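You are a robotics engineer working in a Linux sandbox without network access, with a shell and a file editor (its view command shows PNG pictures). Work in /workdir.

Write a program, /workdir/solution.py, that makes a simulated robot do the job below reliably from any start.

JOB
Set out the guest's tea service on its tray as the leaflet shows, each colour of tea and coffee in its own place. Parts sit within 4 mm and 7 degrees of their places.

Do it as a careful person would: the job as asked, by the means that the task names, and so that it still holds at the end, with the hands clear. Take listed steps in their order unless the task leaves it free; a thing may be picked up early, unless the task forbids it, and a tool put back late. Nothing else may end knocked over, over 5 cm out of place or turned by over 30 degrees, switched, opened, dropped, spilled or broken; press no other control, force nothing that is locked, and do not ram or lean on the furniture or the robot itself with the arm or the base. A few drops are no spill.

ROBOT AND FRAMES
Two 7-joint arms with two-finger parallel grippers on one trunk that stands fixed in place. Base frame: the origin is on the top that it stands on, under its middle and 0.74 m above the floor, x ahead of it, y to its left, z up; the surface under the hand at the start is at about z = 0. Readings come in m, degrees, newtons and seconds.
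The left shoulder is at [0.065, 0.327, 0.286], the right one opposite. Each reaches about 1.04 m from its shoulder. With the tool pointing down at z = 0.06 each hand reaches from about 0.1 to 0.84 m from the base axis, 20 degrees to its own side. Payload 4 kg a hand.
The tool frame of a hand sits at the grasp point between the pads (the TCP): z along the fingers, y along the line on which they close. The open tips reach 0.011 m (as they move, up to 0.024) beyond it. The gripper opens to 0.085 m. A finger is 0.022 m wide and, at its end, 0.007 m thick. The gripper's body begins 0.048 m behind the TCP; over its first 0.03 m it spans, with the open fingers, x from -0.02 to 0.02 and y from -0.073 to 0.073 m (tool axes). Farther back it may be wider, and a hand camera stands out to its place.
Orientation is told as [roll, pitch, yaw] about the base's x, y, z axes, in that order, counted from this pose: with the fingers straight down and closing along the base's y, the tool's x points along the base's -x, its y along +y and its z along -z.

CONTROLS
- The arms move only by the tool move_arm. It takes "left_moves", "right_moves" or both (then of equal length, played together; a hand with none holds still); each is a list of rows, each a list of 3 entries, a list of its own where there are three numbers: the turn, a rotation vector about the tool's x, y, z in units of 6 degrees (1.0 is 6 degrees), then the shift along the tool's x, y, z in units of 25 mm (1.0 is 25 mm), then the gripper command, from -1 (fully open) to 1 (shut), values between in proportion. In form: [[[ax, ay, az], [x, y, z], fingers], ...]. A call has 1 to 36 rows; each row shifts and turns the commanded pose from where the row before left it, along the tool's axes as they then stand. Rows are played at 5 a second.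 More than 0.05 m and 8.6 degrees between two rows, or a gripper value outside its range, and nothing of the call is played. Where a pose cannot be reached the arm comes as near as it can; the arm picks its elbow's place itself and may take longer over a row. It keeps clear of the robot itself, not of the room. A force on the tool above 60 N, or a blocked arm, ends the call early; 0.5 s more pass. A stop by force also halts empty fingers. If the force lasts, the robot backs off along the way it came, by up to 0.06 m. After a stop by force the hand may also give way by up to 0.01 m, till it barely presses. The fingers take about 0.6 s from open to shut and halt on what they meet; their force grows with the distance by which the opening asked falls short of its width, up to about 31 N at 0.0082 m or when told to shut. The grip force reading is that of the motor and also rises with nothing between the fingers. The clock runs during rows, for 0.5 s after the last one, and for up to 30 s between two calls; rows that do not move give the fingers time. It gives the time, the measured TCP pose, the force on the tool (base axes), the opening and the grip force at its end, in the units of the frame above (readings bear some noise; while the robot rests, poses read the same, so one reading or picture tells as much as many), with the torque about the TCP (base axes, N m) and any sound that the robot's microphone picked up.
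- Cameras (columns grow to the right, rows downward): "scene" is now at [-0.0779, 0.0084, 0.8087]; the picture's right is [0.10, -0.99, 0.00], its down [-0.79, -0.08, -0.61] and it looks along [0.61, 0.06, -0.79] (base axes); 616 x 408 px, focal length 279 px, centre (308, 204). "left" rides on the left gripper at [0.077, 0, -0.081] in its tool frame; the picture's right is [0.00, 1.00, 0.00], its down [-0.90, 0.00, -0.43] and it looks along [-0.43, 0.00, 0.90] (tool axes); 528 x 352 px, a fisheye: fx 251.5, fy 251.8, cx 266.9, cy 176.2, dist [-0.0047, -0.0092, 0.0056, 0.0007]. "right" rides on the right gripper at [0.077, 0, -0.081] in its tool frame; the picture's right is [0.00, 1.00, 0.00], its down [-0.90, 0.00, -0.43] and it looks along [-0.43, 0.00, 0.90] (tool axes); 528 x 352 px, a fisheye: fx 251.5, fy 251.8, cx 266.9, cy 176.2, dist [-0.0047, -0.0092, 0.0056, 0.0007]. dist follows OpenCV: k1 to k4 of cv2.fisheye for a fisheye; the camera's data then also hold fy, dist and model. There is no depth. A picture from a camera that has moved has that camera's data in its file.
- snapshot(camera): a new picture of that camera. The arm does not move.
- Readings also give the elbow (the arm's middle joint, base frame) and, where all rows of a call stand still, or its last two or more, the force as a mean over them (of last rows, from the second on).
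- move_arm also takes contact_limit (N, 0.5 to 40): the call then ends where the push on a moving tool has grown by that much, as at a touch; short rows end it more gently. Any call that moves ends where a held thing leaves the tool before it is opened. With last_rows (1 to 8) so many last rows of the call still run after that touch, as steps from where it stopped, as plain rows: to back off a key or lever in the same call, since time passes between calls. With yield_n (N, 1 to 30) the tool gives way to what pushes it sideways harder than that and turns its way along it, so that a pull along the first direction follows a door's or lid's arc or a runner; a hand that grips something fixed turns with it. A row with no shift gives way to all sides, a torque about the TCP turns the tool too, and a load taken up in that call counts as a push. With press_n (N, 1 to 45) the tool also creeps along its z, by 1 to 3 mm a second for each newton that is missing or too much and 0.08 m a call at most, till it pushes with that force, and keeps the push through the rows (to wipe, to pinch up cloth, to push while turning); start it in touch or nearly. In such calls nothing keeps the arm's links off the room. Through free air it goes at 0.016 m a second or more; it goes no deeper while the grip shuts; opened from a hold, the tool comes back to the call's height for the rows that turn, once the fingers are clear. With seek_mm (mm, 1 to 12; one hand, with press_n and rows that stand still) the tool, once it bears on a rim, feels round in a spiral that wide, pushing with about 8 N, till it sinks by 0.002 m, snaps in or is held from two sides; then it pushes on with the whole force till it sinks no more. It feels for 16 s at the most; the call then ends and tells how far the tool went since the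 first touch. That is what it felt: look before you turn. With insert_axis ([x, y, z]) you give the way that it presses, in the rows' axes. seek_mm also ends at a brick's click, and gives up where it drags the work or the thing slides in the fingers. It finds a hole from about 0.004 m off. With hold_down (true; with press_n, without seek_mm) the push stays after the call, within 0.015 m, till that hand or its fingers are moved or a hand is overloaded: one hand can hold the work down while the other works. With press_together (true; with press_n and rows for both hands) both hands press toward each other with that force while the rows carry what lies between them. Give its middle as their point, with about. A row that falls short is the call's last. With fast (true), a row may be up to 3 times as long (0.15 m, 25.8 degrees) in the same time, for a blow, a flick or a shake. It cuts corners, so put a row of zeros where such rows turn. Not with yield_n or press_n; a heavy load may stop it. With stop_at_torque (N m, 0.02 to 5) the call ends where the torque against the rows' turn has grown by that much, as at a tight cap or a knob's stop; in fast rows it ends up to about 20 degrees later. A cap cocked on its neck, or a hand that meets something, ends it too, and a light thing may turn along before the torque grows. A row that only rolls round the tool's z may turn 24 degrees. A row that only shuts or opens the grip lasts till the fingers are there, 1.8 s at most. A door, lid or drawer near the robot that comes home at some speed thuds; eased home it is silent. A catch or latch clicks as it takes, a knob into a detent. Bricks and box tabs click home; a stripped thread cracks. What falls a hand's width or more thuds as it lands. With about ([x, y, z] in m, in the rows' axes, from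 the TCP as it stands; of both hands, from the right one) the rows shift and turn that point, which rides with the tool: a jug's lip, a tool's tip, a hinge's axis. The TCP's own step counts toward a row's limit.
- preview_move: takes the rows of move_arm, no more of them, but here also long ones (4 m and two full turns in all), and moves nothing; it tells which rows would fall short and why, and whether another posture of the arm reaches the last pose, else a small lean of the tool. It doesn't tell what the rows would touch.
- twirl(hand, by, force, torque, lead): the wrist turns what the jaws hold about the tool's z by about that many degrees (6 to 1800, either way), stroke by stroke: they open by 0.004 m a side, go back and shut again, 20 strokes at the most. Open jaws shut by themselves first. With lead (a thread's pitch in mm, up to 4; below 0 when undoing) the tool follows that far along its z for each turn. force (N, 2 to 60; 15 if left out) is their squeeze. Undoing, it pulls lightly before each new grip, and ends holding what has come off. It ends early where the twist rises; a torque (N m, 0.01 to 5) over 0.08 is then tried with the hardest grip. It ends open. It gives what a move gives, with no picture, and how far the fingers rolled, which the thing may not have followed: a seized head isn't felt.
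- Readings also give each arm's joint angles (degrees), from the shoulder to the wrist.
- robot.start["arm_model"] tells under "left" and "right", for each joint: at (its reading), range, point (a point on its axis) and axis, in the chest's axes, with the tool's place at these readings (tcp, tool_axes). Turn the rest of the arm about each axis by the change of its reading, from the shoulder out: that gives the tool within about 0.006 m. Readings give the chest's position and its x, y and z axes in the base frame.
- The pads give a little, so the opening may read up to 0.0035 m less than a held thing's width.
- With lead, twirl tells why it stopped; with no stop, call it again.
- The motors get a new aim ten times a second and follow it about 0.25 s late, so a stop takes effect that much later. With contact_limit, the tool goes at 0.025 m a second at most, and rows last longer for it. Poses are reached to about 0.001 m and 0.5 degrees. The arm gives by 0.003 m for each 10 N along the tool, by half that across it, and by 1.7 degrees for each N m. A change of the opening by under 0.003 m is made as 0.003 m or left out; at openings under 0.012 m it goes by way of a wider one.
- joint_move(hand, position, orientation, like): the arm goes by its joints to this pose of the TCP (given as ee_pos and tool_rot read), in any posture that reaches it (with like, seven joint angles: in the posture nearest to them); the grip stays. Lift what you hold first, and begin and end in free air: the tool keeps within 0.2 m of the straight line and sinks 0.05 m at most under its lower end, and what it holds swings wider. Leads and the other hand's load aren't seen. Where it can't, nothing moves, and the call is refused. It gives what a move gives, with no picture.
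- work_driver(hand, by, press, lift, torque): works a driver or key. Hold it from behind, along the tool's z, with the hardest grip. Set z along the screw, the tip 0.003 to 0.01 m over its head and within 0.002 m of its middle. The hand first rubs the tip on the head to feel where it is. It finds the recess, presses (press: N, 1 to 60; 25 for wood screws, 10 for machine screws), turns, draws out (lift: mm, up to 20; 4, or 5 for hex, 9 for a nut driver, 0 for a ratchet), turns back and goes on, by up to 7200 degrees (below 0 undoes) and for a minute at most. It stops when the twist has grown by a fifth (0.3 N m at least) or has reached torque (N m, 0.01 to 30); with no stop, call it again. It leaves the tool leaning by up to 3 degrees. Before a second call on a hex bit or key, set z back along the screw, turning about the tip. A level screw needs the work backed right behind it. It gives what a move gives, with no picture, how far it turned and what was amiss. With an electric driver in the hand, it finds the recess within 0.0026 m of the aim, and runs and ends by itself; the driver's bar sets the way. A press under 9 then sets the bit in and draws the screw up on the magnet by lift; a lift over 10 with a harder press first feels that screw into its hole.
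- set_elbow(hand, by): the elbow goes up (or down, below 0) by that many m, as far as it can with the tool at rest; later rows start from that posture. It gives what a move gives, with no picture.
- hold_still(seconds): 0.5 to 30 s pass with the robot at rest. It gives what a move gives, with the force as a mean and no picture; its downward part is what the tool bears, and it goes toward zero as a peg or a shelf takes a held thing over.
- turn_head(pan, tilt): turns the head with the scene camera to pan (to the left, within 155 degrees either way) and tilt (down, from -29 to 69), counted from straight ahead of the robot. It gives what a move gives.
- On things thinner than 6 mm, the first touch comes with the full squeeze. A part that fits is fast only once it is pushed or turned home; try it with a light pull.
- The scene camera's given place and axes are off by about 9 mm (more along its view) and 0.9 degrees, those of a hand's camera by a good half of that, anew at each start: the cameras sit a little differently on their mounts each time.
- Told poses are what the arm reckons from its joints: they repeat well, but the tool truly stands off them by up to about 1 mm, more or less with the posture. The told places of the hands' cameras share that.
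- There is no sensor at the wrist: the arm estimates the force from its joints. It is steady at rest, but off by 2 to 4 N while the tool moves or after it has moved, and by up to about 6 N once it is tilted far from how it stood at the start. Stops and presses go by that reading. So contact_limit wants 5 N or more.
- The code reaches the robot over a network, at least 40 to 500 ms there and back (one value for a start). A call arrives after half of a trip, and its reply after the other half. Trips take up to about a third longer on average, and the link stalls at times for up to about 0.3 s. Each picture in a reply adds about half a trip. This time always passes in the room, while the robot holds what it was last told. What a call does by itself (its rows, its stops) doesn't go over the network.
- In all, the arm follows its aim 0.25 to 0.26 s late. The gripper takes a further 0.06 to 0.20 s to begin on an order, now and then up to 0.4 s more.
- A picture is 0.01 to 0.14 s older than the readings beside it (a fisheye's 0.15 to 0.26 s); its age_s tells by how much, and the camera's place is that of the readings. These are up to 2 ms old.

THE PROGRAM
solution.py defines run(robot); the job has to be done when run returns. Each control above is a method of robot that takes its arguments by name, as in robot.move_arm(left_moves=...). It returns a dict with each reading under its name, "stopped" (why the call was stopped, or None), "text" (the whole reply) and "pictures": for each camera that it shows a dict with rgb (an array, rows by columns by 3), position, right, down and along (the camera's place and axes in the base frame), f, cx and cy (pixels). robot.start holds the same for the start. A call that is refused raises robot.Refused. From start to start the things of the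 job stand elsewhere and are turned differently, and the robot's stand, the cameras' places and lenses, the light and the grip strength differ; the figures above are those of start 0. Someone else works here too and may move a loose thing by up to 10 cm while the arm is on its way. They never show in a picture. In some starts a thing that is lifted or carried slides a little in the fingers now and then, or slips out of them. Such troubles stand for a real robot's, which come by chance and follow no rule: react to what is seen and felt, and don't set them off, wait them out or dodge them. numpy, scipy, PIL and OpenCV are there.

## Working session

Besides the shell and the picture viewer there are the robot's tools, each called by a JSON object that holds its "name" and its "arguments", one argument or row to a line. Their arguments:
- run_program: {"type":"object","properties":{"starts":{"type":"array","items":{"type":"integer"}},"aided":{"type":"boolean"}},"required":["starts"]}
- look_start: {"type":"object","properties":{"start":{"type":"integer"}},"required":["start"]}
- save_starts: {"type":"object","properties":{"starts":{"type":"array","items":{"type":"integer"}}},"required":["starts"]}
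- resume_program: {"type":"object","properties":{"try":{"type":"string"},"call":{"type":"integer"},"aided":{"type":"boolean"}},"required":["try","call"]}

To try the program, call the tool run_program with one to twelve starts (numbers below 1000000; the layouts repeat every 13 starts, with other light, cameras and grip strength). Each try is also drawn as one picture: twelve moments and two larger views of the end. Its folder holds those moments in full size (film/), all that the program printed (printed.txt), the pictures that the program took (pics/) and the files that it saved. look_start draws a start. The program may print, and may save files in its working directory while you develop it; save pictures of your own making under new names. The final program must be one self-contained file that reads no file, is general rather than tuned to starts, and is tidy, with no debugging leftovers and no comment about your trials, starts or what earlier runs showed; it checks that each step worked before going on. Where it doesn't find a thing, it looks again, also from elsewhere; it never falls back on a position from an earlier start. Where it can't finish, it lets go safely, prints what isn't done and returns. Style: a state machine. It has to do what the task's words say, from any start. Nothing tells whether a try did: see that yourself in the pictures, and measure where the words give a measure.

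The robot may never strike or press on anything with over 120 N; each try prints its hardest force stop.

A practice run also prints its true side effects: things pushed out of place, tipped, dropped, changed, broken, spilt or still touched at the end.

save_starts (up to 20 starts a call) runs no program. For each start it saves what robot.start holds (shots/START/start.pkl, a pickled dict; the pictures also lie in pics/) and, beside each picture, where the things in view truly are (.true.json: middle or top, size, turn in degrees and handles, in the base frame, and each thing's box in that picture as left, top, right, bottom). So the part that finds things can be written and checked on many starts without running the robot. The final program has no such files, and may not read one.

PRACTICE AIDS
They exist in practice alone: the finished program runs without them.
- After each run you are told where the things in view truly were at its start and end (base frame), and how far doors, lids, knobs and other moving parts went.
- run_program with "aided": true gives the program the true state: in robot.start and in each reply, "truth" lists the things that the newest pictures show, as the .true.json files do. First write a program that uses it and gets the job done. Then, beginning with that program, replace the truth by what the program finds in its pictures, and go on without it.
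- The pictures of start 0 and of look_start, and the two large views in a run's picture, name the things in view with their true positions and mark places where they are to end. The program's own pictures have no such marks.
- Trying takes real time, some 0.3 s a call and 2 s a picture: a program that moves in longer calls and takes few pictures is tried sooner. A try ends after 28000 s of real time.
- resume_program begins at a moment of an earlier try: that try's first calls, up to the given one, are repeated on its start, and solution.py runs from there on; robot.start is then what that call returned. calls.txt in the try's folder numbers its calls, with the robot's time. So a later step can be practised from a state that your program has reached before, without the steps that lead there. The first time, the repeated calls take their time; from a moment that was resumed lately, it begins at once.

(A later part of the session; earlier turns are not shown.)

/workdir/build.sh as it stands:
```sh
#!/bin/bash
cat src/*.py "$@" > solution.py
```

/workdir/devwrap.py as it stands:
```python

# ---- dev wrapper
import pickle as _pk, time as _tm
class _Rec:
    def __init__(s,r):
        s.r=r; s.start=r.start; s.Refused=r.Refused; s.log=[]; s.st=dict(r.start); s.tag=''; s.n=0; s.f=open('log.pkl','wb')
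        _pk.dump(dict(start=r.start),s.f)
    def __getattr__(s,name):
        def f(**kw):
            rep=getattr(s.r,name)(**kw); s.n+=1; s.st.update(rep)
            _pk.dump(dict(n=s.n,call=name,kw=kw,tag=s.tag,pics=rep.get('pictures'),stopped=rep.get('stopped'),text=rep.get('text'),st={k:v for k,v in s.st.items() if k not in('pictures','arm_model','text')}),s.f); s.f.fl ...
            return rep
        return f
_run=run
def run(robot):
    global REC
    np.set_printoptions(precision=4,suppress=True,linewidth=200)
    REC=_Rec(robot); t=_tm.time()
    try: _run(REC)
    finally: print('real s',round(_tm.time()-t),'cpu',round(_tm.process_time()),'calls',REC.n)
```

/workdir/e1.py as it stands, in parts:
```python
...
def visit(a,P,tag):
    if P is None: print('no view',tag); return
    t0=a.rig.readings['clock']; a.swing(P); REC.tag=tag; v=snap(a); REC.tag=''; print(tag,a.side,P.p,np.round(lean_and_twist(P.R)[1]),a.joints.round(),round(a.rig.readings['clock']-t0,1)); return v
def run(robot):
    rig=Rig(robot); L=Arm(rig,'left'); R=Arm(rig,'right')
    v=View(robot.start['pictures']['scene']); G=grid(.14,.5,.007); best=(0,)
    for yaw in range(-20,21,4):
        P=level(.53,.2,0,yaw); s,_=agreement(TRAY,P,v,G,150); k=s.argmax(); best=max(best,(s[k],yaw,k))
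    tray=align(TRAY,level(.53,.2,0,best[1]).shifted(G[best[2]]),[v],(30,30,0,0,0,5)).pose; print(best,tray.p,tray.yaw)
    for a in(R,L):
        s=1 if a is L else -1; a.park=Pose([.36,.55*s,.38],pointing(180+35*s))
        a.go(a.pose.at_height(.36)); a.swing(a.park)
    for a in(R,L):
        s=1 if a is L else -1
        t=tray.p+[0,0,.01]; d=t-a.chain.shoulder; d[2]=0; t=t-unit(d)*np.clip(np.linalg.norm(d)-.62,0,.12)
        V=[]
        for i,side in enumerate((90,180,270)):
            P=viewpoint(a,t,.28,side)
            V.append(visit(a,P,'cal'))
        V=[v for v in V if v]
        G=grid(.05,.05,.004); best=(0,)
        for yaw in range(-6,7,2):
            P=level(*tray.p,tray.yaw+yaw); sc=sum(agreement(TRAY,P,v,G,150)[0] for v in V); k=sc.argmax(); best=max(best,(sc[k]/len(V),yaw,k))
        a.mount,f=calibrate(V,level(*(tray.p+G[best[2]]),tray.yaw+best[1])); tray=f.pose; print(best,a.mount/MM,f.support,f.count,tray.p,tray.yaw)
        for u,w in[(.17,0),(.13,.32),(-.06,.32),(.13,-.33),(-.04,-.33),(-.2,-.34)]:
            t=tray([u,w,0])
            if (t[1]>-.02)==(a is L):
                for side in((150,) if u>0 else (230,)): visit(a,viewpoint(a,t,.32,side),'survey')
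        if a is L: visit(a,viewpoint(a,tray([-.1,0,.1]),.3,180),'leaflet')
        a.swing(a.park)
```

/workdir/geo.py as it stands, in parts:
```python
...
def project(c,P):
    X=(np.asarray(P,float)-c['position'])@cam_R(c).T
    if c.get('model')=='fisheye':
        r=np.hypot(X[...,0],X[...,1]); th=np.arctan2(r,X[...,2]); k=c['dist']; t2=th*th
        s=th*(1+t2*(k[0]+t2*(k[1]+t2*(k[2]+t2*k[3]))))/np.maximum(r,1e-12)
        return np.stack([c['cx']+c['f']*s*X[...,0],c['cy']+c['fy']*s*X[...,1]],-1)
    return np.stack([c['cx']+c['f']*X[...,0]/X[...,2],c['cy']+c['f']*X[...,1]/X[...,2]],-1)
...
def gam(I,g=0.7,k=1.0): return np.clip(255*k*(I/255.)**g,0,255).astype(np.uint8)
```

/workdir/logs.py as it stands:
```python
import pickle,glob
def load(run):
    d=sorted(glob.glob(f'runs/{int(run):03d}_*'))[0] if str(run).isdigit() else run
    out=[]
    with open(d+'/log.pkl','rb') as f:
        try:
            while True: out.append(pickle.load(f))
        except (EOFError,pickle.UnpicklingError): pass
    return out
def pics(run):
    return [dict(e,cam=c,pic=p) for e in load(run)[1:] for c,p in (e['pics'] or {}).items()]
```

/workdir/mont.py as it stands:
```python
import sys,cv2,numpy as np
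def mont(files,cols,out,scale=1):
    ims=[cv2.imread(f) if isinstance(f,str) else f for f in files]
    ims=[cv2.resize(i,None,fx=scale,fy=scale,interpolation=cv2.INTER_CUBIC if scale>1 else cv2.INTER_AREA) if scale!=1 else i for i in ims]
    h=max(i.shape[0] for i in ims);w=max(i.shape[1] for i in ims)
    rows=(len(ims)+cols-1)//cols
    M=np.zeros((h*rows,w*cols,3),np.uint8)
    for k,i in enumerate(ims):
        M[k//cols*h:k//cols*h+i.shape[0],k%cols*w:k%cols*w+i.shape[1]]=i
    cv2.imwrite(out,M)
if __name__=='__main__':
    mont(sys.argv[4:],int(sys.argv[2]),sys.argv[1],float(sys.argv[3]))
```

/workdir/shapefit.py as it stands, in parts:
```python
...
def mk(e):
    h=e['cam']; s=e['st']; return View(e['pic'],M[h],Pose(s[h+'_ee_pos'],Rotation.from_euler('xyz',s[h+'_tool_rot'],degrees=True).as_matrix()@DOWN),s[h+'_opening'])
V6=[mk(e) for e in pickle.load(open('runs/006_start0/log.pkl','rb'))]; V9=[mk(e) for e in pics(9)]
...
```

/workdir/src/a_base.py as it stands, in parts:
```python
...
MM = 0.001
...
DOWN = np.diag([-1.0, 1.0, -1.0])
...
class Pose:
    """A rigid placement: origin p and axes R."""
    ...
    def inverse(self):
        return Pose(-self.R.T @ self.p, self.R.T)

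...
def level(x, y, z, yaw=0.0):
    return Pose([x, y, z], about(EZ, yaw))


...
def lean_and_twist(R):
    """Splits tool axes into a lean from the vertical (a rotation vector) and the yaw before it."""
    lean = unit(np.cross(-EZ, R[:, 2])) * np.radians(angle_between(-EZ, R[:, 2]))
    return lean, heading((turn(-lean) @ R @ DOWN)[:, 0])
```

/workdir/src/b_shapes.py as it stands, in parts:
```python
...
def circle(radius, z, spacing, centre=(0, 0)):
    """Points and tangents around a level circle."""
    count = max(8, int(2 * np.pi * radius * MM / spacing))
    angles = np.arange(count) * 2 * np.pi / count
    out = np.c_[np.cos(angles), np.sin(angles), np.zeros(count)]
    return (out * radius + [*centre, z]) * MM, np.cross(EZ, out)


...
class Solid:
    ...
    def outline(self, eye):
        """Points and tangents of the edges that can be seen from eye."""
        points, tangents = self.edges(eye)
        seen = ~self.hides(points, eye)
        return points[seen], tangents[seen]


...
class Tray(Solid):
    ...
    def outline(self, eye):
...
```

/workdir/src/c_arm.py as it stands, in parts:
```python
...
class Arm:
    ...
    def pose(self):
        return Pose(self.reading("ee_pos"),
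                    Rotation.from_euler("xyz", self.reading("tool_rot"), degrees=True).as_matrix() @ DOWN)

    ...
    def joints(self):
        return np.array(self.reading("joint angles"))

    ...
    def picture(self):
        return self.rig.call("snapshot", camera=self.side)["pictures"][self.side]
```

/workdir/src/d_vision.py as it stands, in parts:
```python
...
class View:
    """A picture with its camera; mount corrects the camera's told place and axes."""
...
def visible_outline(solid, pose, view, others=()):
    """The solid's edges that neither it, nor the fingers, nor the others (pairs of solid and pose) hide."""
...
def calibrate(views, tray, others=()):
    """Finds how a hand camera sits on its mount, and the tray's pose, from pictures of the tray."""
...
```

View /workdir/v/a.png

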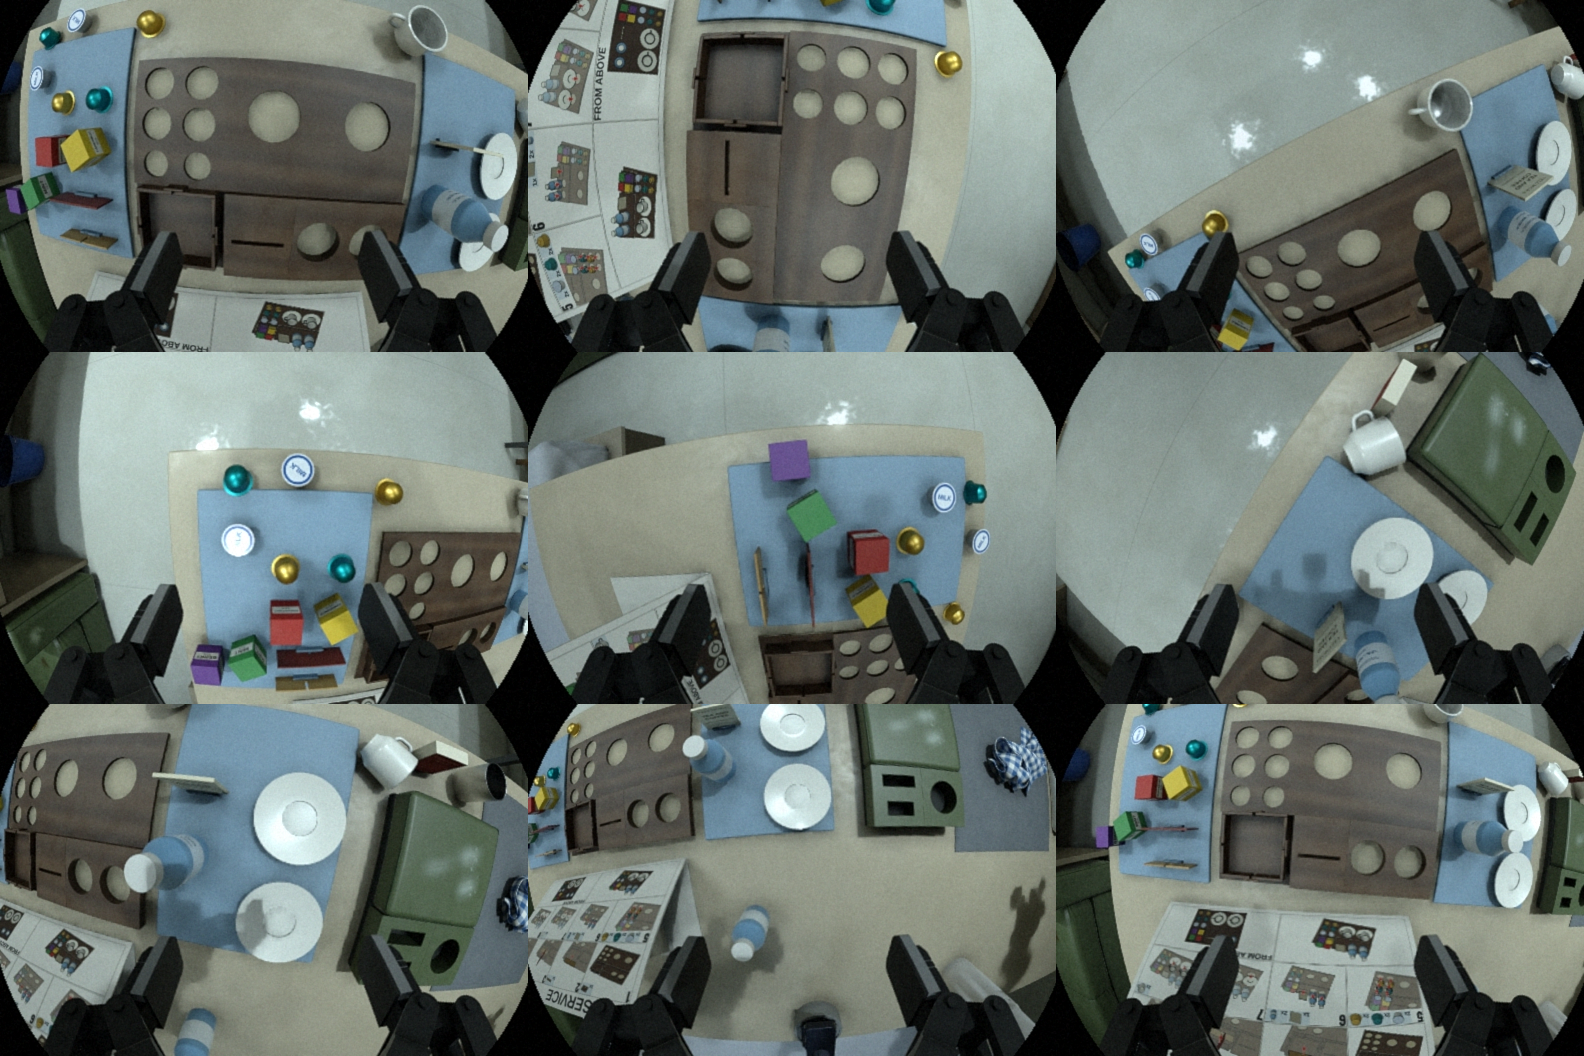

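```bash
cd /workdir && python - <<'E'
s=open('e1.py').read()
s=s.replace("[(.17,0),(.13,.32),(-.06,.32),(.13,-.33),(-.04,-.33),(-.2,-.34)]","[(-.03,.28),(.11,.34),(.12,0),(.11,-.37),(0,-.27),(-.17,-.35)]").replace("((150,) if u>0 else (230,))","(180,)")
s=s.replace("print(tag,a.side,P.p,np.round(lean_and_twist(P.R)[1]),a.joints.round(),round(a.rig.readings['clock']-t0,1)); ","").replace("; print(best,tray.p,tray.yaw)","").replace("print(best,a.mount/MM,f.support,f.count,tray.p,tray.yaw)","print(round(f.support,2),tray.p,round(tray.yaw,1))")
open('e1.py','w').write(s)
E
./build.sh e1.py devwrap.py
```

```text
(no output)
```

{"name": "run_program", "arguments": {
  "starts": [13,15,17,18,19,21,22,23,24,25],
  "aided": true
}}

```text
start 13: the program ran to its end; ended at 99 s after 32 calls; force stops 0; side effects: none; picture: runs/014_start13/film.png
truly, at the start (base frame, m): tea tray middle [0.53, 0.065, 0.017], turned 90.0 degrees; saucer middle [0.449, -0.299, 0.019], turned 93.0 degrees; coffee cup middle [0.694, -0.305, 0.037], turned -148.0 degrees; small water bottle middle [0.419, -0.179, 0.075], turned 93.0 degrees; saucer middle [0.575, -0.292, 0.019], turned 93.0 degrees; coffee cup middle [0.671, -0.188, 0.037], turned 93.0 degrees; small water bottle middle [0.518, -0.172, 0.075], turned 151.0 degrees; welcome card middle [0.584, -0.174, 0.052], turned 93.0 degrees; lower divider middle [0.42, 0.323, 0.025], turned 90.0 degrees; upper divider middle [0.48, 0.323, 0.029], turned 90.0 degrees; breakfast tea carton middle [0.548, 0.363, 0.034], turned 90.0 degrees; mint tea carton middle [0.464, 0.461, 0.034], turned -153.0 degrees; camomile tea carton middle [0.548, 0.291, 0.034], turned 90.0 degrees; berry tea carton middle [0.548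, 0.435, 0.034], turned 90.0 degrees; coffee capsule middle [0.699, 0.491, 0.014], turned -117.0 degrees; coffee capsule middle [0.613, 0.363, 0.023], turned 90.0 degrees
truly, at the end (base frame, m): tea tray middle [0.53, 0.065, 0.017], turned 90.0 degrees; saucer middle [0.449, -0.299, 0.019], turned 93.0 degrees; coffee cup middle [0.694, -0.305, 0.037], turned -148.0 degrees; small water bottle middle [0.419, -0.179, 0.075], turned 93.0 degrees; saucer middle [0.575, -0.292, 0.019], turned 93.0 degrees; coffee cup middle [0.671, -0.188, 0.037], turned 93.0 degrees; small water bottle middle [0.518, -0.172, 0.075], turned 151.0 degrees; welcome card middle [0.584, -0.174, 0.052], turned 93.0 degrees; lower divider middle [0.42, 0.323, 0.025], turned 90.0 degrees; upper divider middle [0.48, 0.323, 0.029], turned 90.0 degrees; breakfast tea carton middle [0.548, 0.363, 0.034], turned 90.0 degrees; mint tea carton middle [0.464, 0.461, 0.034], turned -153.0 degrees; camomile tea carton middle [0.548, 0.291, 0.034], turned 90.0 degrees; berry tea carton middle [0.548, 0.435, 0.034], turned 90.0 degrees; coffee capsule middle [0.699, 0.491, 0.014], turned -117.0 degrees; coffee capsule middle [0.613, 0.363, 0.023], turned 90.0 degrees
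0.99 [0.5308 0.0659 0.    ] 0.6
0.97 [0.5304 0.0652 0.    ] 0.0
real s 109 cpu 3 calls 32

start 15: the program ran to its end; ended at 99 s after 32 calls; force stops 0; side effects: none; picture: runs/014_start15/film.png
truly, at the start (base frame, m): tea tray middle [0.53, 0.315, 0.017], turned 90.0 degrees; saucer middle [0.448, -0.035, 0.019], turned 90.0 degrees; coffee cup middle [0.676, -0.047, 0.037], turned 90.0 degrees; small water bottle middle [0.252, 0.015, 0.066], turned -56.0 degrees; saucer middle [0.574, -0.035, 0.019], turned 90.0 degrees; coffee cup middle [0.706, 0.16, 0.028], turned -83.0 degrees; small water bottle middle [0.496, 0.086, 0.075], turned -4.0 degrees; welcome card middle [0.59, 0.082, 0.052], turned 90.0 degrees; lower divider middle [0.42, 0.573, 0.025], turned 90.0 degrees; upper divider middle [0.48, 0.573, 0.029], turned 90.0 degrees; breakfast tea carton middle [0.519, 0.592, 0.034], turned 18.0 degrees; mint tea carton middle [0.477, 0.668, 0.034], turned -174.0 degrees; camomile tea carton middle [0.547, 0.523, 0.034], turned 100.0 degrees; berry tea carton middle [0.548, 0.685, 0.034], turned 90.0 degrees; coffee capsule middle [0.712, 0.736, 0.019], turned -109.0 degrees; coffee capsule middle [0.613, 0.613, 0.023], turned 90.0 degrees
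truly, at the end (base frame, m): tea tray middle [0.53, 0.315, 0.017], turned 90.0 degrees; saucer middle [0.448, -0.035, 0.019], turned 90.0 degrees; coffee cup middle [0.676, -0.047, 0.037], turned 90.0 degrees; small water bottle middle [0.252, 0.015, 0.066], turned -56.0 degrees; saucer middle [0.574, -0.035, 0.019], turned 90.0 degrees; coffee cup middle [0.706, 0.16, 0.028], turned -83.0 degrees; small water bottle middle [0.496, 0.086, 0.075], turned -4.0 degrees; welcome card middle [0.59, 0.082, 0.052], turned 90.0 degrees; lower divider middle [0.42, 0.573, 0.025], turned 90.0 degrees; upper divider middle [0.48, 0.573, 0.029], turned 90.0 degrees; breakfast tea carton middle [0.519, 0.592, 0.034], turned 18.0 degrees; mint tea carton middle [0.477, 0.668, 0.034], turned -174.0 degrees; camomile tea carton middle [0.547, 0.523, 0.034], turned 100.0 degrees; berry tea carton middle [0.548, 0.685, 0.034], turned 90.0 degrees; coffee capsule middle [0.712, 0.736, 0.019], turned -109.0 degrees; coffee capsule middle [0.613, 0.613, 0.023], turned 90.0 degrees
0.92 [0.5306 0.3129 0.    ] -0.3
0.93 [0.5297 0.3138 0.    ] -0.0
real s 107 cpu 4 calls 32

start 17: the program ran to its end; ended at 101 s after 32 calls; force stops 0; side effects: none; picture: runs/014_start17/film.png
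truly, at the start (base frame, m): tea tray middle [0.53, 0.315, 0.017], turned 90.0 degrees; saucer middle [0.448, -0.035, 0.019], turned 90.0 degrees; coffee cup middle [0.711, -0.049, 0.037], turned -40.0 degrees; small water bottle middle [0.245, 0.027, 0.066], turned 96.0 degrees; saucer middle [0.574, -0.035, 0.019], turned 90.0 degrees; coffee cup middle [0.676, 0.063, 0.037], turned 90.0 degrees; small water bottle middle [0.51, 0.087, 0.075], turned 90.0 degrees; welcome card middle [0.59, 0.082, 0.052], turned 90.0 degrees; lower divider middle [0.42, 0.573, 0.025], turned 90.0 degrees; upper divider middle [0.48, 0.573, 0.029], turned 90.0 degrees; breakfast tea carton middle [0.548, 0.613, 0.034], turned 90.0 degrees; mint tea carton middle [0.477, 0.667, 0.034], turned -66.0 degrees; camomile tea carton middle [0.548, 0.541, 0.034], turned 90.0 degrees; berry tea carton middle [0.548, 0.685, 0.034], turned 90.0 degrees; coffee capsule middle [0.632, 0.736, 0.019], turned -176.0 degrees; coffee capsule middle [0.613, 0.613, 0.023], turned 90.0 degrees
truly, at the end (base frame, m): tea tray middle [0.53, 0.315, 0.017], turned 90.0 degrees; saucer middle [0.448, -0.035, 0.019], turned 90.0 degrees; coffee cup middle [0.711, -0.049, 0.037], turned -40.0 degrees; small water bottle middle [0.245, 0.027, 0.066], turned 96.0 degrees; saucer middle [0.574, -0.035, 0.019], turned 90.0 degrees; coffee cup middle [0.676, 0.063, 0.037], turned 90.0 degrees; small water bottle middle [0.51, 0.087, 0.075], turned 90.0 degrees; welcome card middle [0.59, 0.082, 0.052], turned 90.0 degrees; lower divider middle [0.42, 0.573, 0.025], turned 90.0 degrees; upper divider middle [0.48, 0.573, 0.029], turned 90.0 degrees; breakfast tea carton middle [0.548, 0.613, 0.034],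 turned 90.0 degrees; mint tea carton middle [0.477, 0.667, 0.034], turned -66.0 degrees; camomile tea carton middle [0.548, 0.541, 0.034], turned 90.0 degrees; berry tea carton middle [0.548, 0.685, 0.034], turned 90.0 degrees; coffee capsule middle [0.632, 0.736, 0.019], turned -176.0 degrees; coffee capsule middle [0.613, 0.613, 0.023], turned 90.0 degrees
0.92 [0.5312 0.314  0.    ] -0.4
0.93 [0.5288 0.3148 0.    ] 0.3
real s 101 cpu 3 calls 32

start 18: the program ran to its end; ended at 92 s after 32 calls; force stops 0; side effects: none; picture: runs/014_start18/film.png
truly, at the start (base frame, m): tea tray middle [0.53, 0.315, 0.017], turned 90.0 degrees; saucer middle [0.448, -0.035, 0.019], turned 90.0 degrees; coffee cup middle [0.733, -0.041, 0.028], turned -81.0 degrees; small water bottle middle [0.425, 0.087, 0.075], turned 90.0 degrees; saucer middle [0.574, -0.035, 0.019], turned 90.0 degrees; coffee cup middle [0.676, 0.063, 0.037], turned 90.0 degrees; small water bottle middle [0.515, 0.098, 0.075], turned 137.0 degrees; welcome card middle [0.59, 0.082, 0.052], turned 90.0 degrees; lower divider middle [0.42, 0.573, 0.025], turned 90.0 degrees; upper divider middle [0.48, 0.573, 0.029], turned 90.0 degrees; breakfast tea carton middle [0.548, 0.613, 0.034], turned 90.0 degrees; mint tea carton middle [0.458, 0.708, 0.034], turned -141.0 degrees; camomile tea carton middle [0.548, 0.541, 0.034], turned 90.0 degrees; berry tea carton middle [0.524, 0.702, 0.034], turned 59.0 degrees; coffee capsule middle [0.711, 0.405, 0.014], turned 115.0 degrees; coffee capsule middle [0.613, 0.613, 0.023], turned 90.0 degrees
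truly, at the end (base frame, m): tea tray middle [0.53, 0.315, 0.017], turned 90.0 degrees; saucer middle [0.448, -0.035, 0.019], turned 90.0 degrees; coffee cup middle [0.733, -0.041, 0.028], turned -81.0 degrees; small water bottle middle [0.425, 0.087, 0.075], turned 90.0 degrees; saucer middle [0.574, -0.035, 0.019], turned 90.0 degrees; coffee cup middle [0.676, 0.063, 0.037], turned 90.0 degrees; small water bottle middle [0.515, 0.098, 0.075], turned 137.0 degrees; welcome card middle [0.59, 0.082, 0.052], turned 90.0 degrees; lower divider middle [0.42, 0.573, 0.025], turned 90.0 degrees; upper divider middle [0.48, 0.573, 0.029], turned 90.0 degrees; breakfast tea carton middle [0.548, 0.613, 0.034], turned 90.0 degrees; mint tea carton middle [0.458, 0.708, 0.034], turned -141.0 degrees; camomile tea carton middle [0.548, 0.541, 0.034], turned 90.0 degrees; berry tea carton middle [0.524, 0.702, 0.034], turned 59.0 degrees; coffee capsule middle [0.711, 0.405, 0.014], turned 115.0 degrees; coffee capsule middle [0.613, 0.613, 0.023], turned 90.0 degrees
0.9 [0.5297 0.3154 0.    ] 0.0
0.94 [0.5298 0.3162 0.    ] 0.5
real s 101 cpu 4 calls 32

start 19: the program ran to its end; ended at 93 s after 32 calls; force stops 0; side effects: none; picture: runs/014_start19/film.png
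truly, at the start (base frame, m): tea tray middle [0.53, 0.465, 0.017], turned 90.0 degrees; saucer middle [0.448, 0.115, 0.019], turned 90.0 degrees; coffee cup middle [0.728, 0.103, 0.028], turned 133.0 degrees; small water bottle middle [0.425, 0.237, 0.075], turned 90.0 degrees; saucer middle [0.574, 0.115, 0.019], turned 90.0 degrees; coffee cup middle [0.719, 0.355, 0.028], turned -72.0 degrees; small water bottle middle [0.541, 0.238, 0.075], turned -151.0 degrees; welcome card middle [0.59, 0.232, 0.052], turned 90.0 degrees; lower divider middle [0.42, 0.723, 0.025], turned 90.0 degrees; upper divider middle [0.48, 0.723, 0.029], turned 90.0 degrees; breakfast tea carton middle [0.539, 0.756, 0.034], turned -82.0 degrees; mint tea carton middle [0.456, 0.846, 0.034], turned -44.0 degrees; camomile tea carton middle [0.518, 0.688, 0.034], turned 99.0 degrees; berry tea carton middle [0.53, 0.855, 0.034], turned 7.0 degrees; coffee capsule middle [0.715, 0.547, 0.014], turned 56.0 degrees; coffee capsule middle [0.613, 0.763, 0.023], turned 90.0 degrees
truly, at the end (base frame, m): tea tray middle [0.53, 0.465, 0.017], turned 90.0 degrees; saucer middle [0.448, 0.115, 0.019], turned 90.0 degrees; coffee cup middle [0.728, 0.103, 0.028], turned 133.0 degrees; small water bottle middle [0.425, 0.237, 0.075], turned 90.0 degrees; saucer middle [0.574, 0.115, 0.019], turned 90.0 degrees; coffee cup middle [0.719, 0.355, 0.028], turned -72.0 degrees; small water bottle middle [0.541, 0.238, 0.075], turned -151.0 degrees; welcome card middle [0.59, 0.232, 0.052], turned 90.0 degrees; lower divider middle [0.42, 0.723, 0.025], turned 90.0 degrees; upper divider middle [0.48, 0.723, 0.029], turned 90.0 degrees; breakfast tea carton middle [0.539, 0.756, 0.034], turned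 -82.0 degrees; mint tea carton middle [0.456, 0.846, 0.034], turned -44.0 degrees; camomile tea carton middle [0.518, 0.688, 0.034], turned 99.0 degrees; berry tea carton middle [0.53, 0.855, 0.034], turned 7.0 degrees; coffee capsule middle [0.715, 0.547, 0.014], turned 56.0 degrees; coffee capsule middle [0.613, 0.763, 0.023], turned 90.0 degrees
0.95 [0.5314 0.4631 0.    ] -1.1
0.97 [0.5295 0.4646 0.    ] 0.0
real s 108 cpu 3 calls 32

start 21: the program ran to its end; ended at 81 s after 32 calls; force stops 0; side effects: none; picture: runs/014_start21/film.png
truly, at the start (base frame, m): tea tray middle [0.523, 0.452, 0.017], turned 90.0 degrees; saucer middle [0.453, 0.087, 0.019], turned 89.0 degrees; coffee cup middle [0.694, 0.069, 0.037], turned -113.0 degrees; small water bottle middle [0.409, 0.187, 0.075], turned 88.0 degrees; saucer middle [0.579, 0.086, 0.019], turned 89.0 degrees; coffee cup middle [0.705, 0.177, 0.037], turned 77.0 degrees; small water bottle middle [0.516, 0.208, 0.075], turned 89.0 degrees; welcome card middle [0.596, 0.202, 0.052], turned 89.0 degrees; lower divider middle [0.423, 0.708, 0.025], turned 90.0 degrees; upper divider middle [0.483, 0.708, 0.029], turned 90.0 degrees; breakfast tea carton middle [0.551, 0.748, 0.034], turned 90.0 degrees; mint tea carton middle [0.468, 0.82, 0.034], turned 90.0 degrees; camomile tea carton middle [0.527, 0.686, 0.034], turned 174.0 degrees; berry tea carton middle [0.558, 0.854, 0.034], turned -140.0 degrees; coffee capsule middle [0.726, 0.709, 0.019], turned -142.0 degrees; coffee capsule middle [0.616, 0.748, 0.023], turned 90.0 degrees
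truly, at the end (base frame, m): tea tray middle [0.523, 0.452, 0.017], turned 90.0 degrees; saucer middle [0.453, 0.087, 0.019], turned 89.0 degrees; coffee cup middle [0.694, 0.069, 0.037], turned -113.0 degrees; small water bottle middle [0.409, 0.187, 0.075], turned 88.0 degrees; saucer middle [0.579, 0.086, 0.019], turned 89.0 degrees; coffee cup middle [0.705, 0.177, 0.037], turned 77.0 degrees; small water bottle middle [0.516, 0.208, 0.075], turned 89.0 degrees; welcome card middle [0.596, 0.202, 0.052], turned 89.0 degrees; lower divider middle [0.423, 0.708, 0.025], turned 90.0 degrees; upper divider middle [0.483, 0.708, 0.029], turned 90.0 degrees; breakfast tea carton middle [0.551, 0.748, 0.034], turned 90.0 degrees; mint tea carton middle [0.468, 0.82, 0.034], turned 90.0 degrees; camomile tea carton middle [0.527, 0.686, 0.034], turned 174.0 degrees; berry tea carton middle [0.558, 0.854, 0.034], turned -140.0 degrees; coffee capsule middle [0.726, 0.709, 0.019], turned -142.0 degrees; coffee capsule middle [0.616, 0.748, 0.023], turned 90.0 degrees
0.94 [0.5258 0.4517 0.    ] 0.0
0.97 [0.5243 0.4512 0.    ] -0.4
real s 94 cpu 4 calls 32

start 22: the program ran to its end; ended at 91 s after 32 calls; force stops 0; side effects: none; picture: runs/014_start22/film.png
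truly, at the start (base frame, m): tea tray middle [0.53, 0.465, 0.017], turned 90.0 degrees; saucer middle [0.448, 0.115, 0.019], turned 90.0 degrees; coffee cup middle [0.721, 0.333, 0.028], turned 84.0 degrees; small water bottle middle [0.425, 0.237, 0.075], turned 90.0 degrees; saucer middle [0.574, 0.115, 0.019], turned 90.0 degrees; coffee cup middle [0.69, 0.083, 0.037], turned 77.0 degrees; small water bottle middle [0.492, 0.254, 0.075], turned 96.0 degrees; welcome card middle [0.59, 0.232, 0.052], turned 90.0 degrees; lower divider middle [0.42, 0.73, 0.025], turned 90.0 degrees; upper divider middle [0.48, 0.73, 0.029], turned 90.0 degrees; breakfast tea carton middle [0.548, 0.769, 0.034], turned 90.0 degrees; mint tea carton middle [0.466, 0.842, 0.034], turned 90.0 degrees; camomile tea carton middle [0.548, 0.697, 0.034], turned 90.0 degrees; berry tea carton middle [0.549, 0.841, 0.034], turned 90.0 degrees; coffee capsule middle [0.721, 0.788, 0.02], turned -140.0 degrees; coffee capsule middle [0.613, 0.769, 0.023], turned 90.0 degrees
truly, at the end (base frame, m): tea tray middle [0.53, 0.465, 0.017], turned 90.0 degrees; saucer middle [0.448, 0.115, 0.019], turned 90.0 degrees; coffee cup middle [0.721, 0.333, 0.028], turned 84.0 degrees; small water bottle middle [0.425, 0.237, 0.075], turned 90.0 degrees; saucer middle [0.574, 0.115, 0.019], turned 90.0 degrees; coffee cup middle [0.69, 0.083, 0.037], turned 77.0 degrees; small water bottle middle [0.492, 0.254, 0.075], turned 96.0 degrees; welcome card middle [0.59, 0.232, 0.052], turned 90.0 degrees; lower divider middle [0.42, 0.73, 0.025], turned 90.0 degrees; upper divider middle [0.48, 0.73, 0.029], turned 90.0 degrees; breakfast tea carton middle [0.548, 0.769, 0.034], turned 90.0 degrees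; mint tea carton middle [0.466, 0.842, 0.034], turned 90.0 degrees; camomile tea carton middle [0.548, 0.697, 0.034], turned 90.0 degrees; berry tea carton middle [0.549, 0.841, 0.034], turned 90.0 degrees; coffee capsule middle [0.721, 0.788, 0.02], turned -140.0 degrees; coffee capsule middle [0.613, 0.769, 0.023], turned 90.0 degrees
0.95 [0.5306 0.4636 0.    ] -0.5
0.97 [0.5296 0.4648 0.    ] -0.0
real s 104 cpu 3 calls 32

start 23: the program ran to its end; ended at 83 s after 32 calls; force stops 0; side effects: none; picture: runs/014_start23/film.png
truly, at the start (base frame, m): tea tray middle [0.53, 0.465, 0.017], turned 90.0 degrees; saucer middle [0.448, 0.115, 0.019], turned 90.0 degrees; coffee cup middle [0.725, 0.016, 0.022], turned -148.0 degrees; small water bottle middle [0.307, 0.194, 0.066], turned 48.0 degrees; saucer middle [0.574, 0.115, 0.019], turned 90.0 degrees; coffee cup middle [0.699, 0.225, 0.037], turned -143.0 degrees; small water bottle middle [0.51, 0.237, 0.075], turned 90.0 degrees; welcome card middle [0.59, 0.232, 0.052], turned 90.0 degrees; lower divider middle [0.42, 0.723, 0.025], turned 90.0 degrees; upper divider middle [0.48, 0.723, 0.029], turned 90.0 degrees; breakfast tea carton middle [0.533, 0.749, 0.034], turned 95.0 degrees; mint tea carton middle [0.467, 0.866, 0.034], turned -53.0 degrees; camomile tea carton middle [0.548, 0.691, 0.034], turned 90.0 degrees; berry tea carton middle [0.548, 0.835, 0.034], turned 90.0 degrees; coffee capsule middle [0.677, 0.702, 0.023], turned 160.0 degrees; coffee capsule middle [0.613, 0.763, 0.023], turned 90.0 degrees
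truly, at the end (base frame, m): tea tray middle [0.53, 0.465, 0.017], turned 90.0 degrees; saucer middle [0.448, 0.115, 0.019], turned 90.0 degrees; coffee cup middle [0.725, 0.016, 0.022], turned -148.0 degrees; small water bottle middle [0.307, 0.194, 0.066], turned 48.0 degrees; saucer middle [0.574, 0.115, 0.019], turned 90.0 degrees; coffee cup middle [0.699, 0.225, 0.037], turned -143.0 degrees; small water bottle middle [0.51, 0.237, 0.075], turned 90.0 degrees; welcome card middle [0.59, 0.232, 0.052], turned 90.0 degrees; lower divider middle [0.42, 0.723, 0.025], turned 90.0 degrees; upper divider middle [0.48, 0.723, 0.029], turned 90.0 degrees; breakfast tea carton middle [0.533, 0.749, 0.034], turned 95.0 degrees; mint tea carton middle [0.467, 0.866, 0.034], turned -53.0 degrees; camomile tea carton middle [0.548, 0.691, 0.034], turned 90.0 degrees; berry tea carton middle [0.548, 0.835, 0.034], turned 90.0 degrees; coffee capsule middle [0.677, 0.702, 0.023], turned 160.0 degrees; coffee capsule middle [0.613, 0.763, 0.023], turned 90.0 degrees
0.97 [0.5304 0.465  0.    ] -0.0
0.96 [0.5296 0.4648 0.    ] 0.2
real s 96 cpu 3 calls 32

start 24: the program ran to its end; ended at 89 s after 32 calls; force stops 0; side effects: none; picture: runs/014_start24/film.png
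truly, at the start (base frame, m): tea tray middle [0.53, -0.035, 0.017], turned 90.0 degrees; saucer middle [0.45, -0.403, 0.019], turned 93.0 degrees; coffee cup middle [0.726, -0.374, 0.028], turned -165.0 degrees; small water bottle middle [0.42, -0.282, 0.075], turned 93.0 degrees; saucer middle [0.576, -0.396, 0.019], turned 93.0 degrees; coffee cup middle [0.722, -0.09, 0.028], turned 89.0 degrees; small water bottle middle [0.643, -0.298, 0.075], turned 177.0 degrees; welcome card middle [0.585, -0.278, 0.052], turned 93.0 degrees; lower divider middle [0.42, 0.223, 0.025], turned 90.0 degrees; upper divider middle [0.48, 0.223, 0.029], turned 90.0 degrees; breakfast tea carton middle [0.564, 0.245, 0.034], turned -88.0 degrees; mint tea carton middle [0.465, 0.335, 0.034], turned 90.0 degrees; camomile tea carton middle [0.548, 0.191, 0.034], turned 90.0 degrees; berry tea carton middle [0.548, 0.335, 0.034], turned 90.0 degrees; coffee capsule middle [0.734, 0.302, 0.014], turned -19.0 degrees; coffee capsule middle [0.616, 0.241, 0.023], turned 177.0 degrees
truly, at the end (base frame, m): tea tray middle [0.53, -0.035, 0.017], turned 90.0 degrees; saucer middle [0.45, -0.403, 0.019], turned 93.0 degrees; coffee cup middle [0.726, -0.374, 0.028], turned -165.0 degrees; small water bottle middle [0.42, -0.282, 0.075], turned 93.0 degrees; saucer middle [0.576, -0.396, 0.019], turned 93.0 degrees; coffee cup middle [0.722, -0.09, 0.028], turned 89.0 degrees; small water bottle middle [0.643, -0.298, 0.075], turned 177.0 degrees; welcome card middle [0.585, -0.278, 0.052], turned 93.0 degrees; lower divider middle [0.42, 0.223, 0.025], turned 90.0 degrees; upper divider middle [0.48, 0.223, 0.029], turned 90.0 degrees; breakfast tea carton middle [0.564, 0.245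, 0.034], turned -88.0 degrees; mint tea carton middle [0.465, 0.335, 0.034], turned 90.0 degrees; camomile tea carton middle [0.548, 0.191, 0.034], turned 90.0 degrees; berry tea carton middle [0.548, 0.335, 0.034], turned 90.0 degrees; coffee capsule middle [0.734, 0.302, 0.014], turned -19.0 degrees; coffee capsule middle [0.616, 0.241, 0.023], turned 177.0 degrees
0.97 [ 0.5289 -0.0355  0.    ] -0.4
0.97 [ 0.5297 -0.0355  0.    ] -0.1
real s 99 cpu 3 calls 32

start 25: the program ran to its end; ended at 86 s after 32 calls; force stops 0; side effects: none; picture: runs/014_start25/film.png
truly, at the start (base frame, m): tea tray middle [0.53, 0.365, 0.017], turned 90.0 degrees; saucer middle [0.448, 0.015, 0.019], turned 90.0 degrees; coffee cup middle [0.698, 0.019, 0.037], turned 86.0 degrees; small water bottle middle [0.404, 0.146, 0.075], turned 29.0 degrees; saucer middle [0.574, 0.015, 0.019], turned 90.0 degrees; coffee cup middle [0.727, 0.339, 0.028], turned 113.0 degrees; small water bottle middle [0.485, 0.139, 0.075], turned 25.0 degrees; welcome card middle [0.59, 0.132, 0.052], turned 90.0 degrees; lower divider middle [0.42, 0.623, 0.025], turned 90.0 degrees; upper divider middle [0.48, 0.623, 0.029], turned 90.0 degrees; breakfast tea carton middle [0.548, 0.663, 0.034], turned 90.0 degrees; mint tea carton middle [0.485, 0.724, 0.034], turned 135.0 degrees; camomile tea carton middle [0.549, 0.57, 0.034], turned -93.0 degrees; berry tea carton middle [0.548, 0.735, 0.034], turned 90.0 degrees; coffee capsule middle [0.721, 0.659, 0.02], turned 83.0 degrees; coffee capsule middle [0.625, 0.685, 0.023], turned -159.0 degrees
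truly, at the end (base frame, m): tea tray middle [0.53, 0.365, 0.017], turned 90.0 degrees; saucer middle [0.448, 0.015, 0.019], turned 90.0 degrees; coffee cup middle [0.698, 0.019, 0.037], turned 86.0 degrees; small water bottle middle [0.404, 0.146, 0.075], turned 29.0 degrees; saucer middle [0.574, 0.015, 0.019], turned 90.0 degrees; coffee cup middle [0.727, 0.339, 0.028], turned 113.0 degrees; small water bottle middle [0.485, 0.139, 0.075], turned 25.0 degrees; welcome card middle [0.59, 0.132, 0.052], turned 90.0 degrees; lower divider middle [0.42, 0.623, 0.025], turned 90.0 degrees; upper divider middle [0.48, 0.623, 0.029], turned 90.0 degrees; breakfast tea carton middle [0.548, 0.663, 0.034], turned 90.0 degrees; mint tea carton middle [0.485, 0.724, 0.034], turned 135.0 degrees; camomile tea carton middle [0.549, 0.57, 0.034], turned -93.0 degrees; berry tea carton middle [0.548, 0.735, 0.034], turned 90.0 degrees; coffee capsule middle [0.721, 0.659, 0.02], turned 83.0 degrees; coffee capsule middle [0.625, 0.685, 0.023], turned -159.0 degrees
0.93 [0.5293 0.365  0.    ] 0.1
0.95 [0.5276 0.3651 0.    ] 0.1
real s 99 cpu 3 calls 32
```

```bash
cd /workdir && cat > dev.py <<'E'
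import pickle,sys,glob,os,json,time
exec(''.join(open(f).read() for f in sorted(glob.glob('src/*.py'))))
from logs import pics,load
from mont import mont
from geo import gam,hit
np.set_printoptions(precision=4,suppress=True,linewidth=200)
def toolpose(s,h): return Pose(s[h+'_ee_pos'],Rotation.from_euler('xyz',s[h+'_tool_rot'],degrees=True).as_matrix()@DOWN)
def mk(e,M=None):
    h=e['cam']; s=e['st']; v=View(e['pic'],np.zeros(6) if M is None else M[h],toolpose(s,h),s[h+'_opening']); v.tag=e['tag']; v.hand=h; v.n=e['n']; return v
SURV=['runs/013_start1']+sorted(glob.glob('runs/014_*'))
def survey(d):
    "views, tray, truth of a survey run"
    P=[p for p in pics(d) if p['call']=='snapshot']
    T={}
    for e in load(d)[1:]:
        for t in e['st'].get('truth') or []: T[(t['name'],tuple(t['centre']))]=t
    c=d+'/cal.pkl'
    if not os.path.exists(c):
        t=[t for t in T.values() if t['name']=='tea tray'][0]; M={}; TR={}
        for h in('right','left'):
            V=[mk(p) for p in P if p['cam']==h]; m,f=calibrate(V,level(*t['centre'][:2],0,t['yaw']-90)); M[h]=m; TR[h]=(f.pose.p,f.pose.R)
            print(d,h,round(f.support,2),((f.pose.p[:2]-t['centre'][:2])/MM).round(1),round(f.pose.yaw,2),m/MM)
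        pickle.dump((M,TR),open(c,'wb'))
    M,TR=pickle.load(open(c,'rb'))
    return [mk(p,M) for p in P],Pose(*TR['left']),list(T.values())
def draw(v,items,scale=2,g=.7):
    I=cv2.resize(gam(v.picture['rgb'][:,:,::-1],g),None,fx=scale,fy=scale,interpolation=cv2.INTER_CUBIC)
    for S,P,*name in items:
        p,_=visible_outline(S,P,v)
        for q in (v.project(P(S.middle))[None] if 0 else v.project(p)): cv2.circle(I,tuple(((q+.5)*scale-.5).round().astype(int).tolist()),1,(0,0,255),-1)
        if name and len(p): cv2.putText(I,name[0],tuple((v.project(p).max(0)*scale).astype(int).tolist()),0,.4,(0,0,0))
    return I
def crop(v,S,P,size=200,dots=True):
    p,t=S.outline(P.inverse(v.eye)); px=v.project(P(p)); c=(px.min(0)+px.max(0))/2; h=(px.max(0)-px.min(0)).max()*.75; s=size/2/h
    im=cv2.warpAffine(gam(v.picture['rgb'][:,:,::-1]),np.array([[s,0,size/2-c[0]*s],[0,s,size/2-c[1]*s]]),(size,size),flags=cv2.INTER_CUBIC)
    if dots:
        for q in (px-c)*s+size/2: cv2.circle(im,tuple(int(round(a)) for a in q),1,(0,0,255),-1)
    return im
E
python - <<'E'
from dev import *
for d in SURV: survey(d)
I=[]
for d in SURV[1:7]:
    V,tray,T=survey(d); S=[v for v in V if v.tag=='survey']
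    S.sort(key=lambda v:-v.eye[1]); 
    I+=[v.picture['rgb'][:,:,::-1].copy() for v in (S[0],S[-1])]
mont(I,3,'v/a.png',1)
E
```

```text
runs/013_start1 right 0.93 [-2.   2.3] 0.51 [  2.8739   0.6555 -11.4258 -10.1867  -9.855   -2.5431]
runs/013_start1 left 0.92 [-0.8  0.3] -0.01 [-1.5702 -2.1939  5.3352  2.6221  0.2881  4.3022]
runs/014_start13 right 0.94 [0.9 1. ] 0.04 [-0.4454 -0.9761 -8.0334  4.6638  0.2306  9.9488]
runs/014_start13 left 0.95 [0.4 0.2] 0.03 [-0.138   3.264  -4.8985 -9.6069 -2.3193 -0.0585]
runs/014_start15 right 0.92 [ 0.2 -1.7] 0.03 [ -1.3876   2.0761   2.0606 -12.1505  -9.4724  -6.8834]
runs/014_start15 left 0.94 [-0.2 -1.1] 0.02 [-0.6287 -0.6246  0.4179 -5.8129 -1.581  -0.0825]
runs/014_start17 right 0.91 [ 0.7 -0.7] -0.08 [ 3.9208  2.2695 -5.766  -6.4671  2.1481 -4.1453]
runs/014_start17 left 0.93 [-1.2 -0.1] -0.01 [ 0.8277  2.6542 -1.1253 -2.9193 -5.059   3.4618]
runs/014_start18 right 0.88 [-0.1  0.3] -0.05 [-2.5856 -2.2284  3.9164 13.1961 -0.7057  3.237 ]
runs/014_start18 left 0.92 [-0.1  1.2] 0.1 [-0.9528  4.0331  0.2203  3.4657 13.3423  8.8634]
runs/014_start19 right 0.95 [ 1.4 -1.9] -1.1 [-0.4411 -5.9869  6.7916  5.0628 -0.7688 -0.7688]
runs/014_start19 left 0.94 [-0.5 -0.4] 0.01 [-4.8242 -0.2366  3.1747 -5.8858 -3.1436  1.0243]
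runs/014_start21 right 0.94 [ 2.8 -0.3] 0.05 [8.7557 4.3111 0.6254 8.9873 9.6708 1.3005]
runs/014_start21 left 0.94 [ 1.4 -0.8] 0.38 [ -2.4408  -3.4271   5.9354  -1.7122   9.3149 -10.0766]
runs/014_start22 right 0.95 [ 0.6 -1.3] -0.46 [  0.8789   7.1213  12.1459 -10.4803   3.4439  -0.8279]
runs/014_start22 left 0.94 [-0.4 -0.3] 0.06 [ 0.4982  3.0361 -2.5996  3.1157 -4.2929 -1.8287]
runs/014_start23 right 0.97 [0.4 0. ] -0.0 [-6.378   2.7889  0.3478  6.6506 -7.6325 -0.7163]
runs/014_start23 left 0.93 [-0.3 -0.2] -0.1 [ 1.0393 -1.6045 -2.9598 -1.6018  4.734   7.6964]
runs/014_start24 right 0.93 [-1.1 -0.5] -0.05 [-1.6057  3.7973 -6.2833  8.4113 13.0295 -3.8664]
runs/014_start24 left 0.96 [-0.3 -0.5] 0.01 [ 2.445  -1.9862  3.9493 -2.6421 -3.856  -1.6395]
runs/014_start25 right 0.93 [-0.7  0. ] 0.09 [ 0.3913  1.7708  3.9447 -1.6798 -7.355  -0.6691]
runs/014_start25 left 0.94 [-2.3  0.1] 0.01 [ 1.1442  4.1998 -3.7198  3.7349 -8.076  -0.8214]
```

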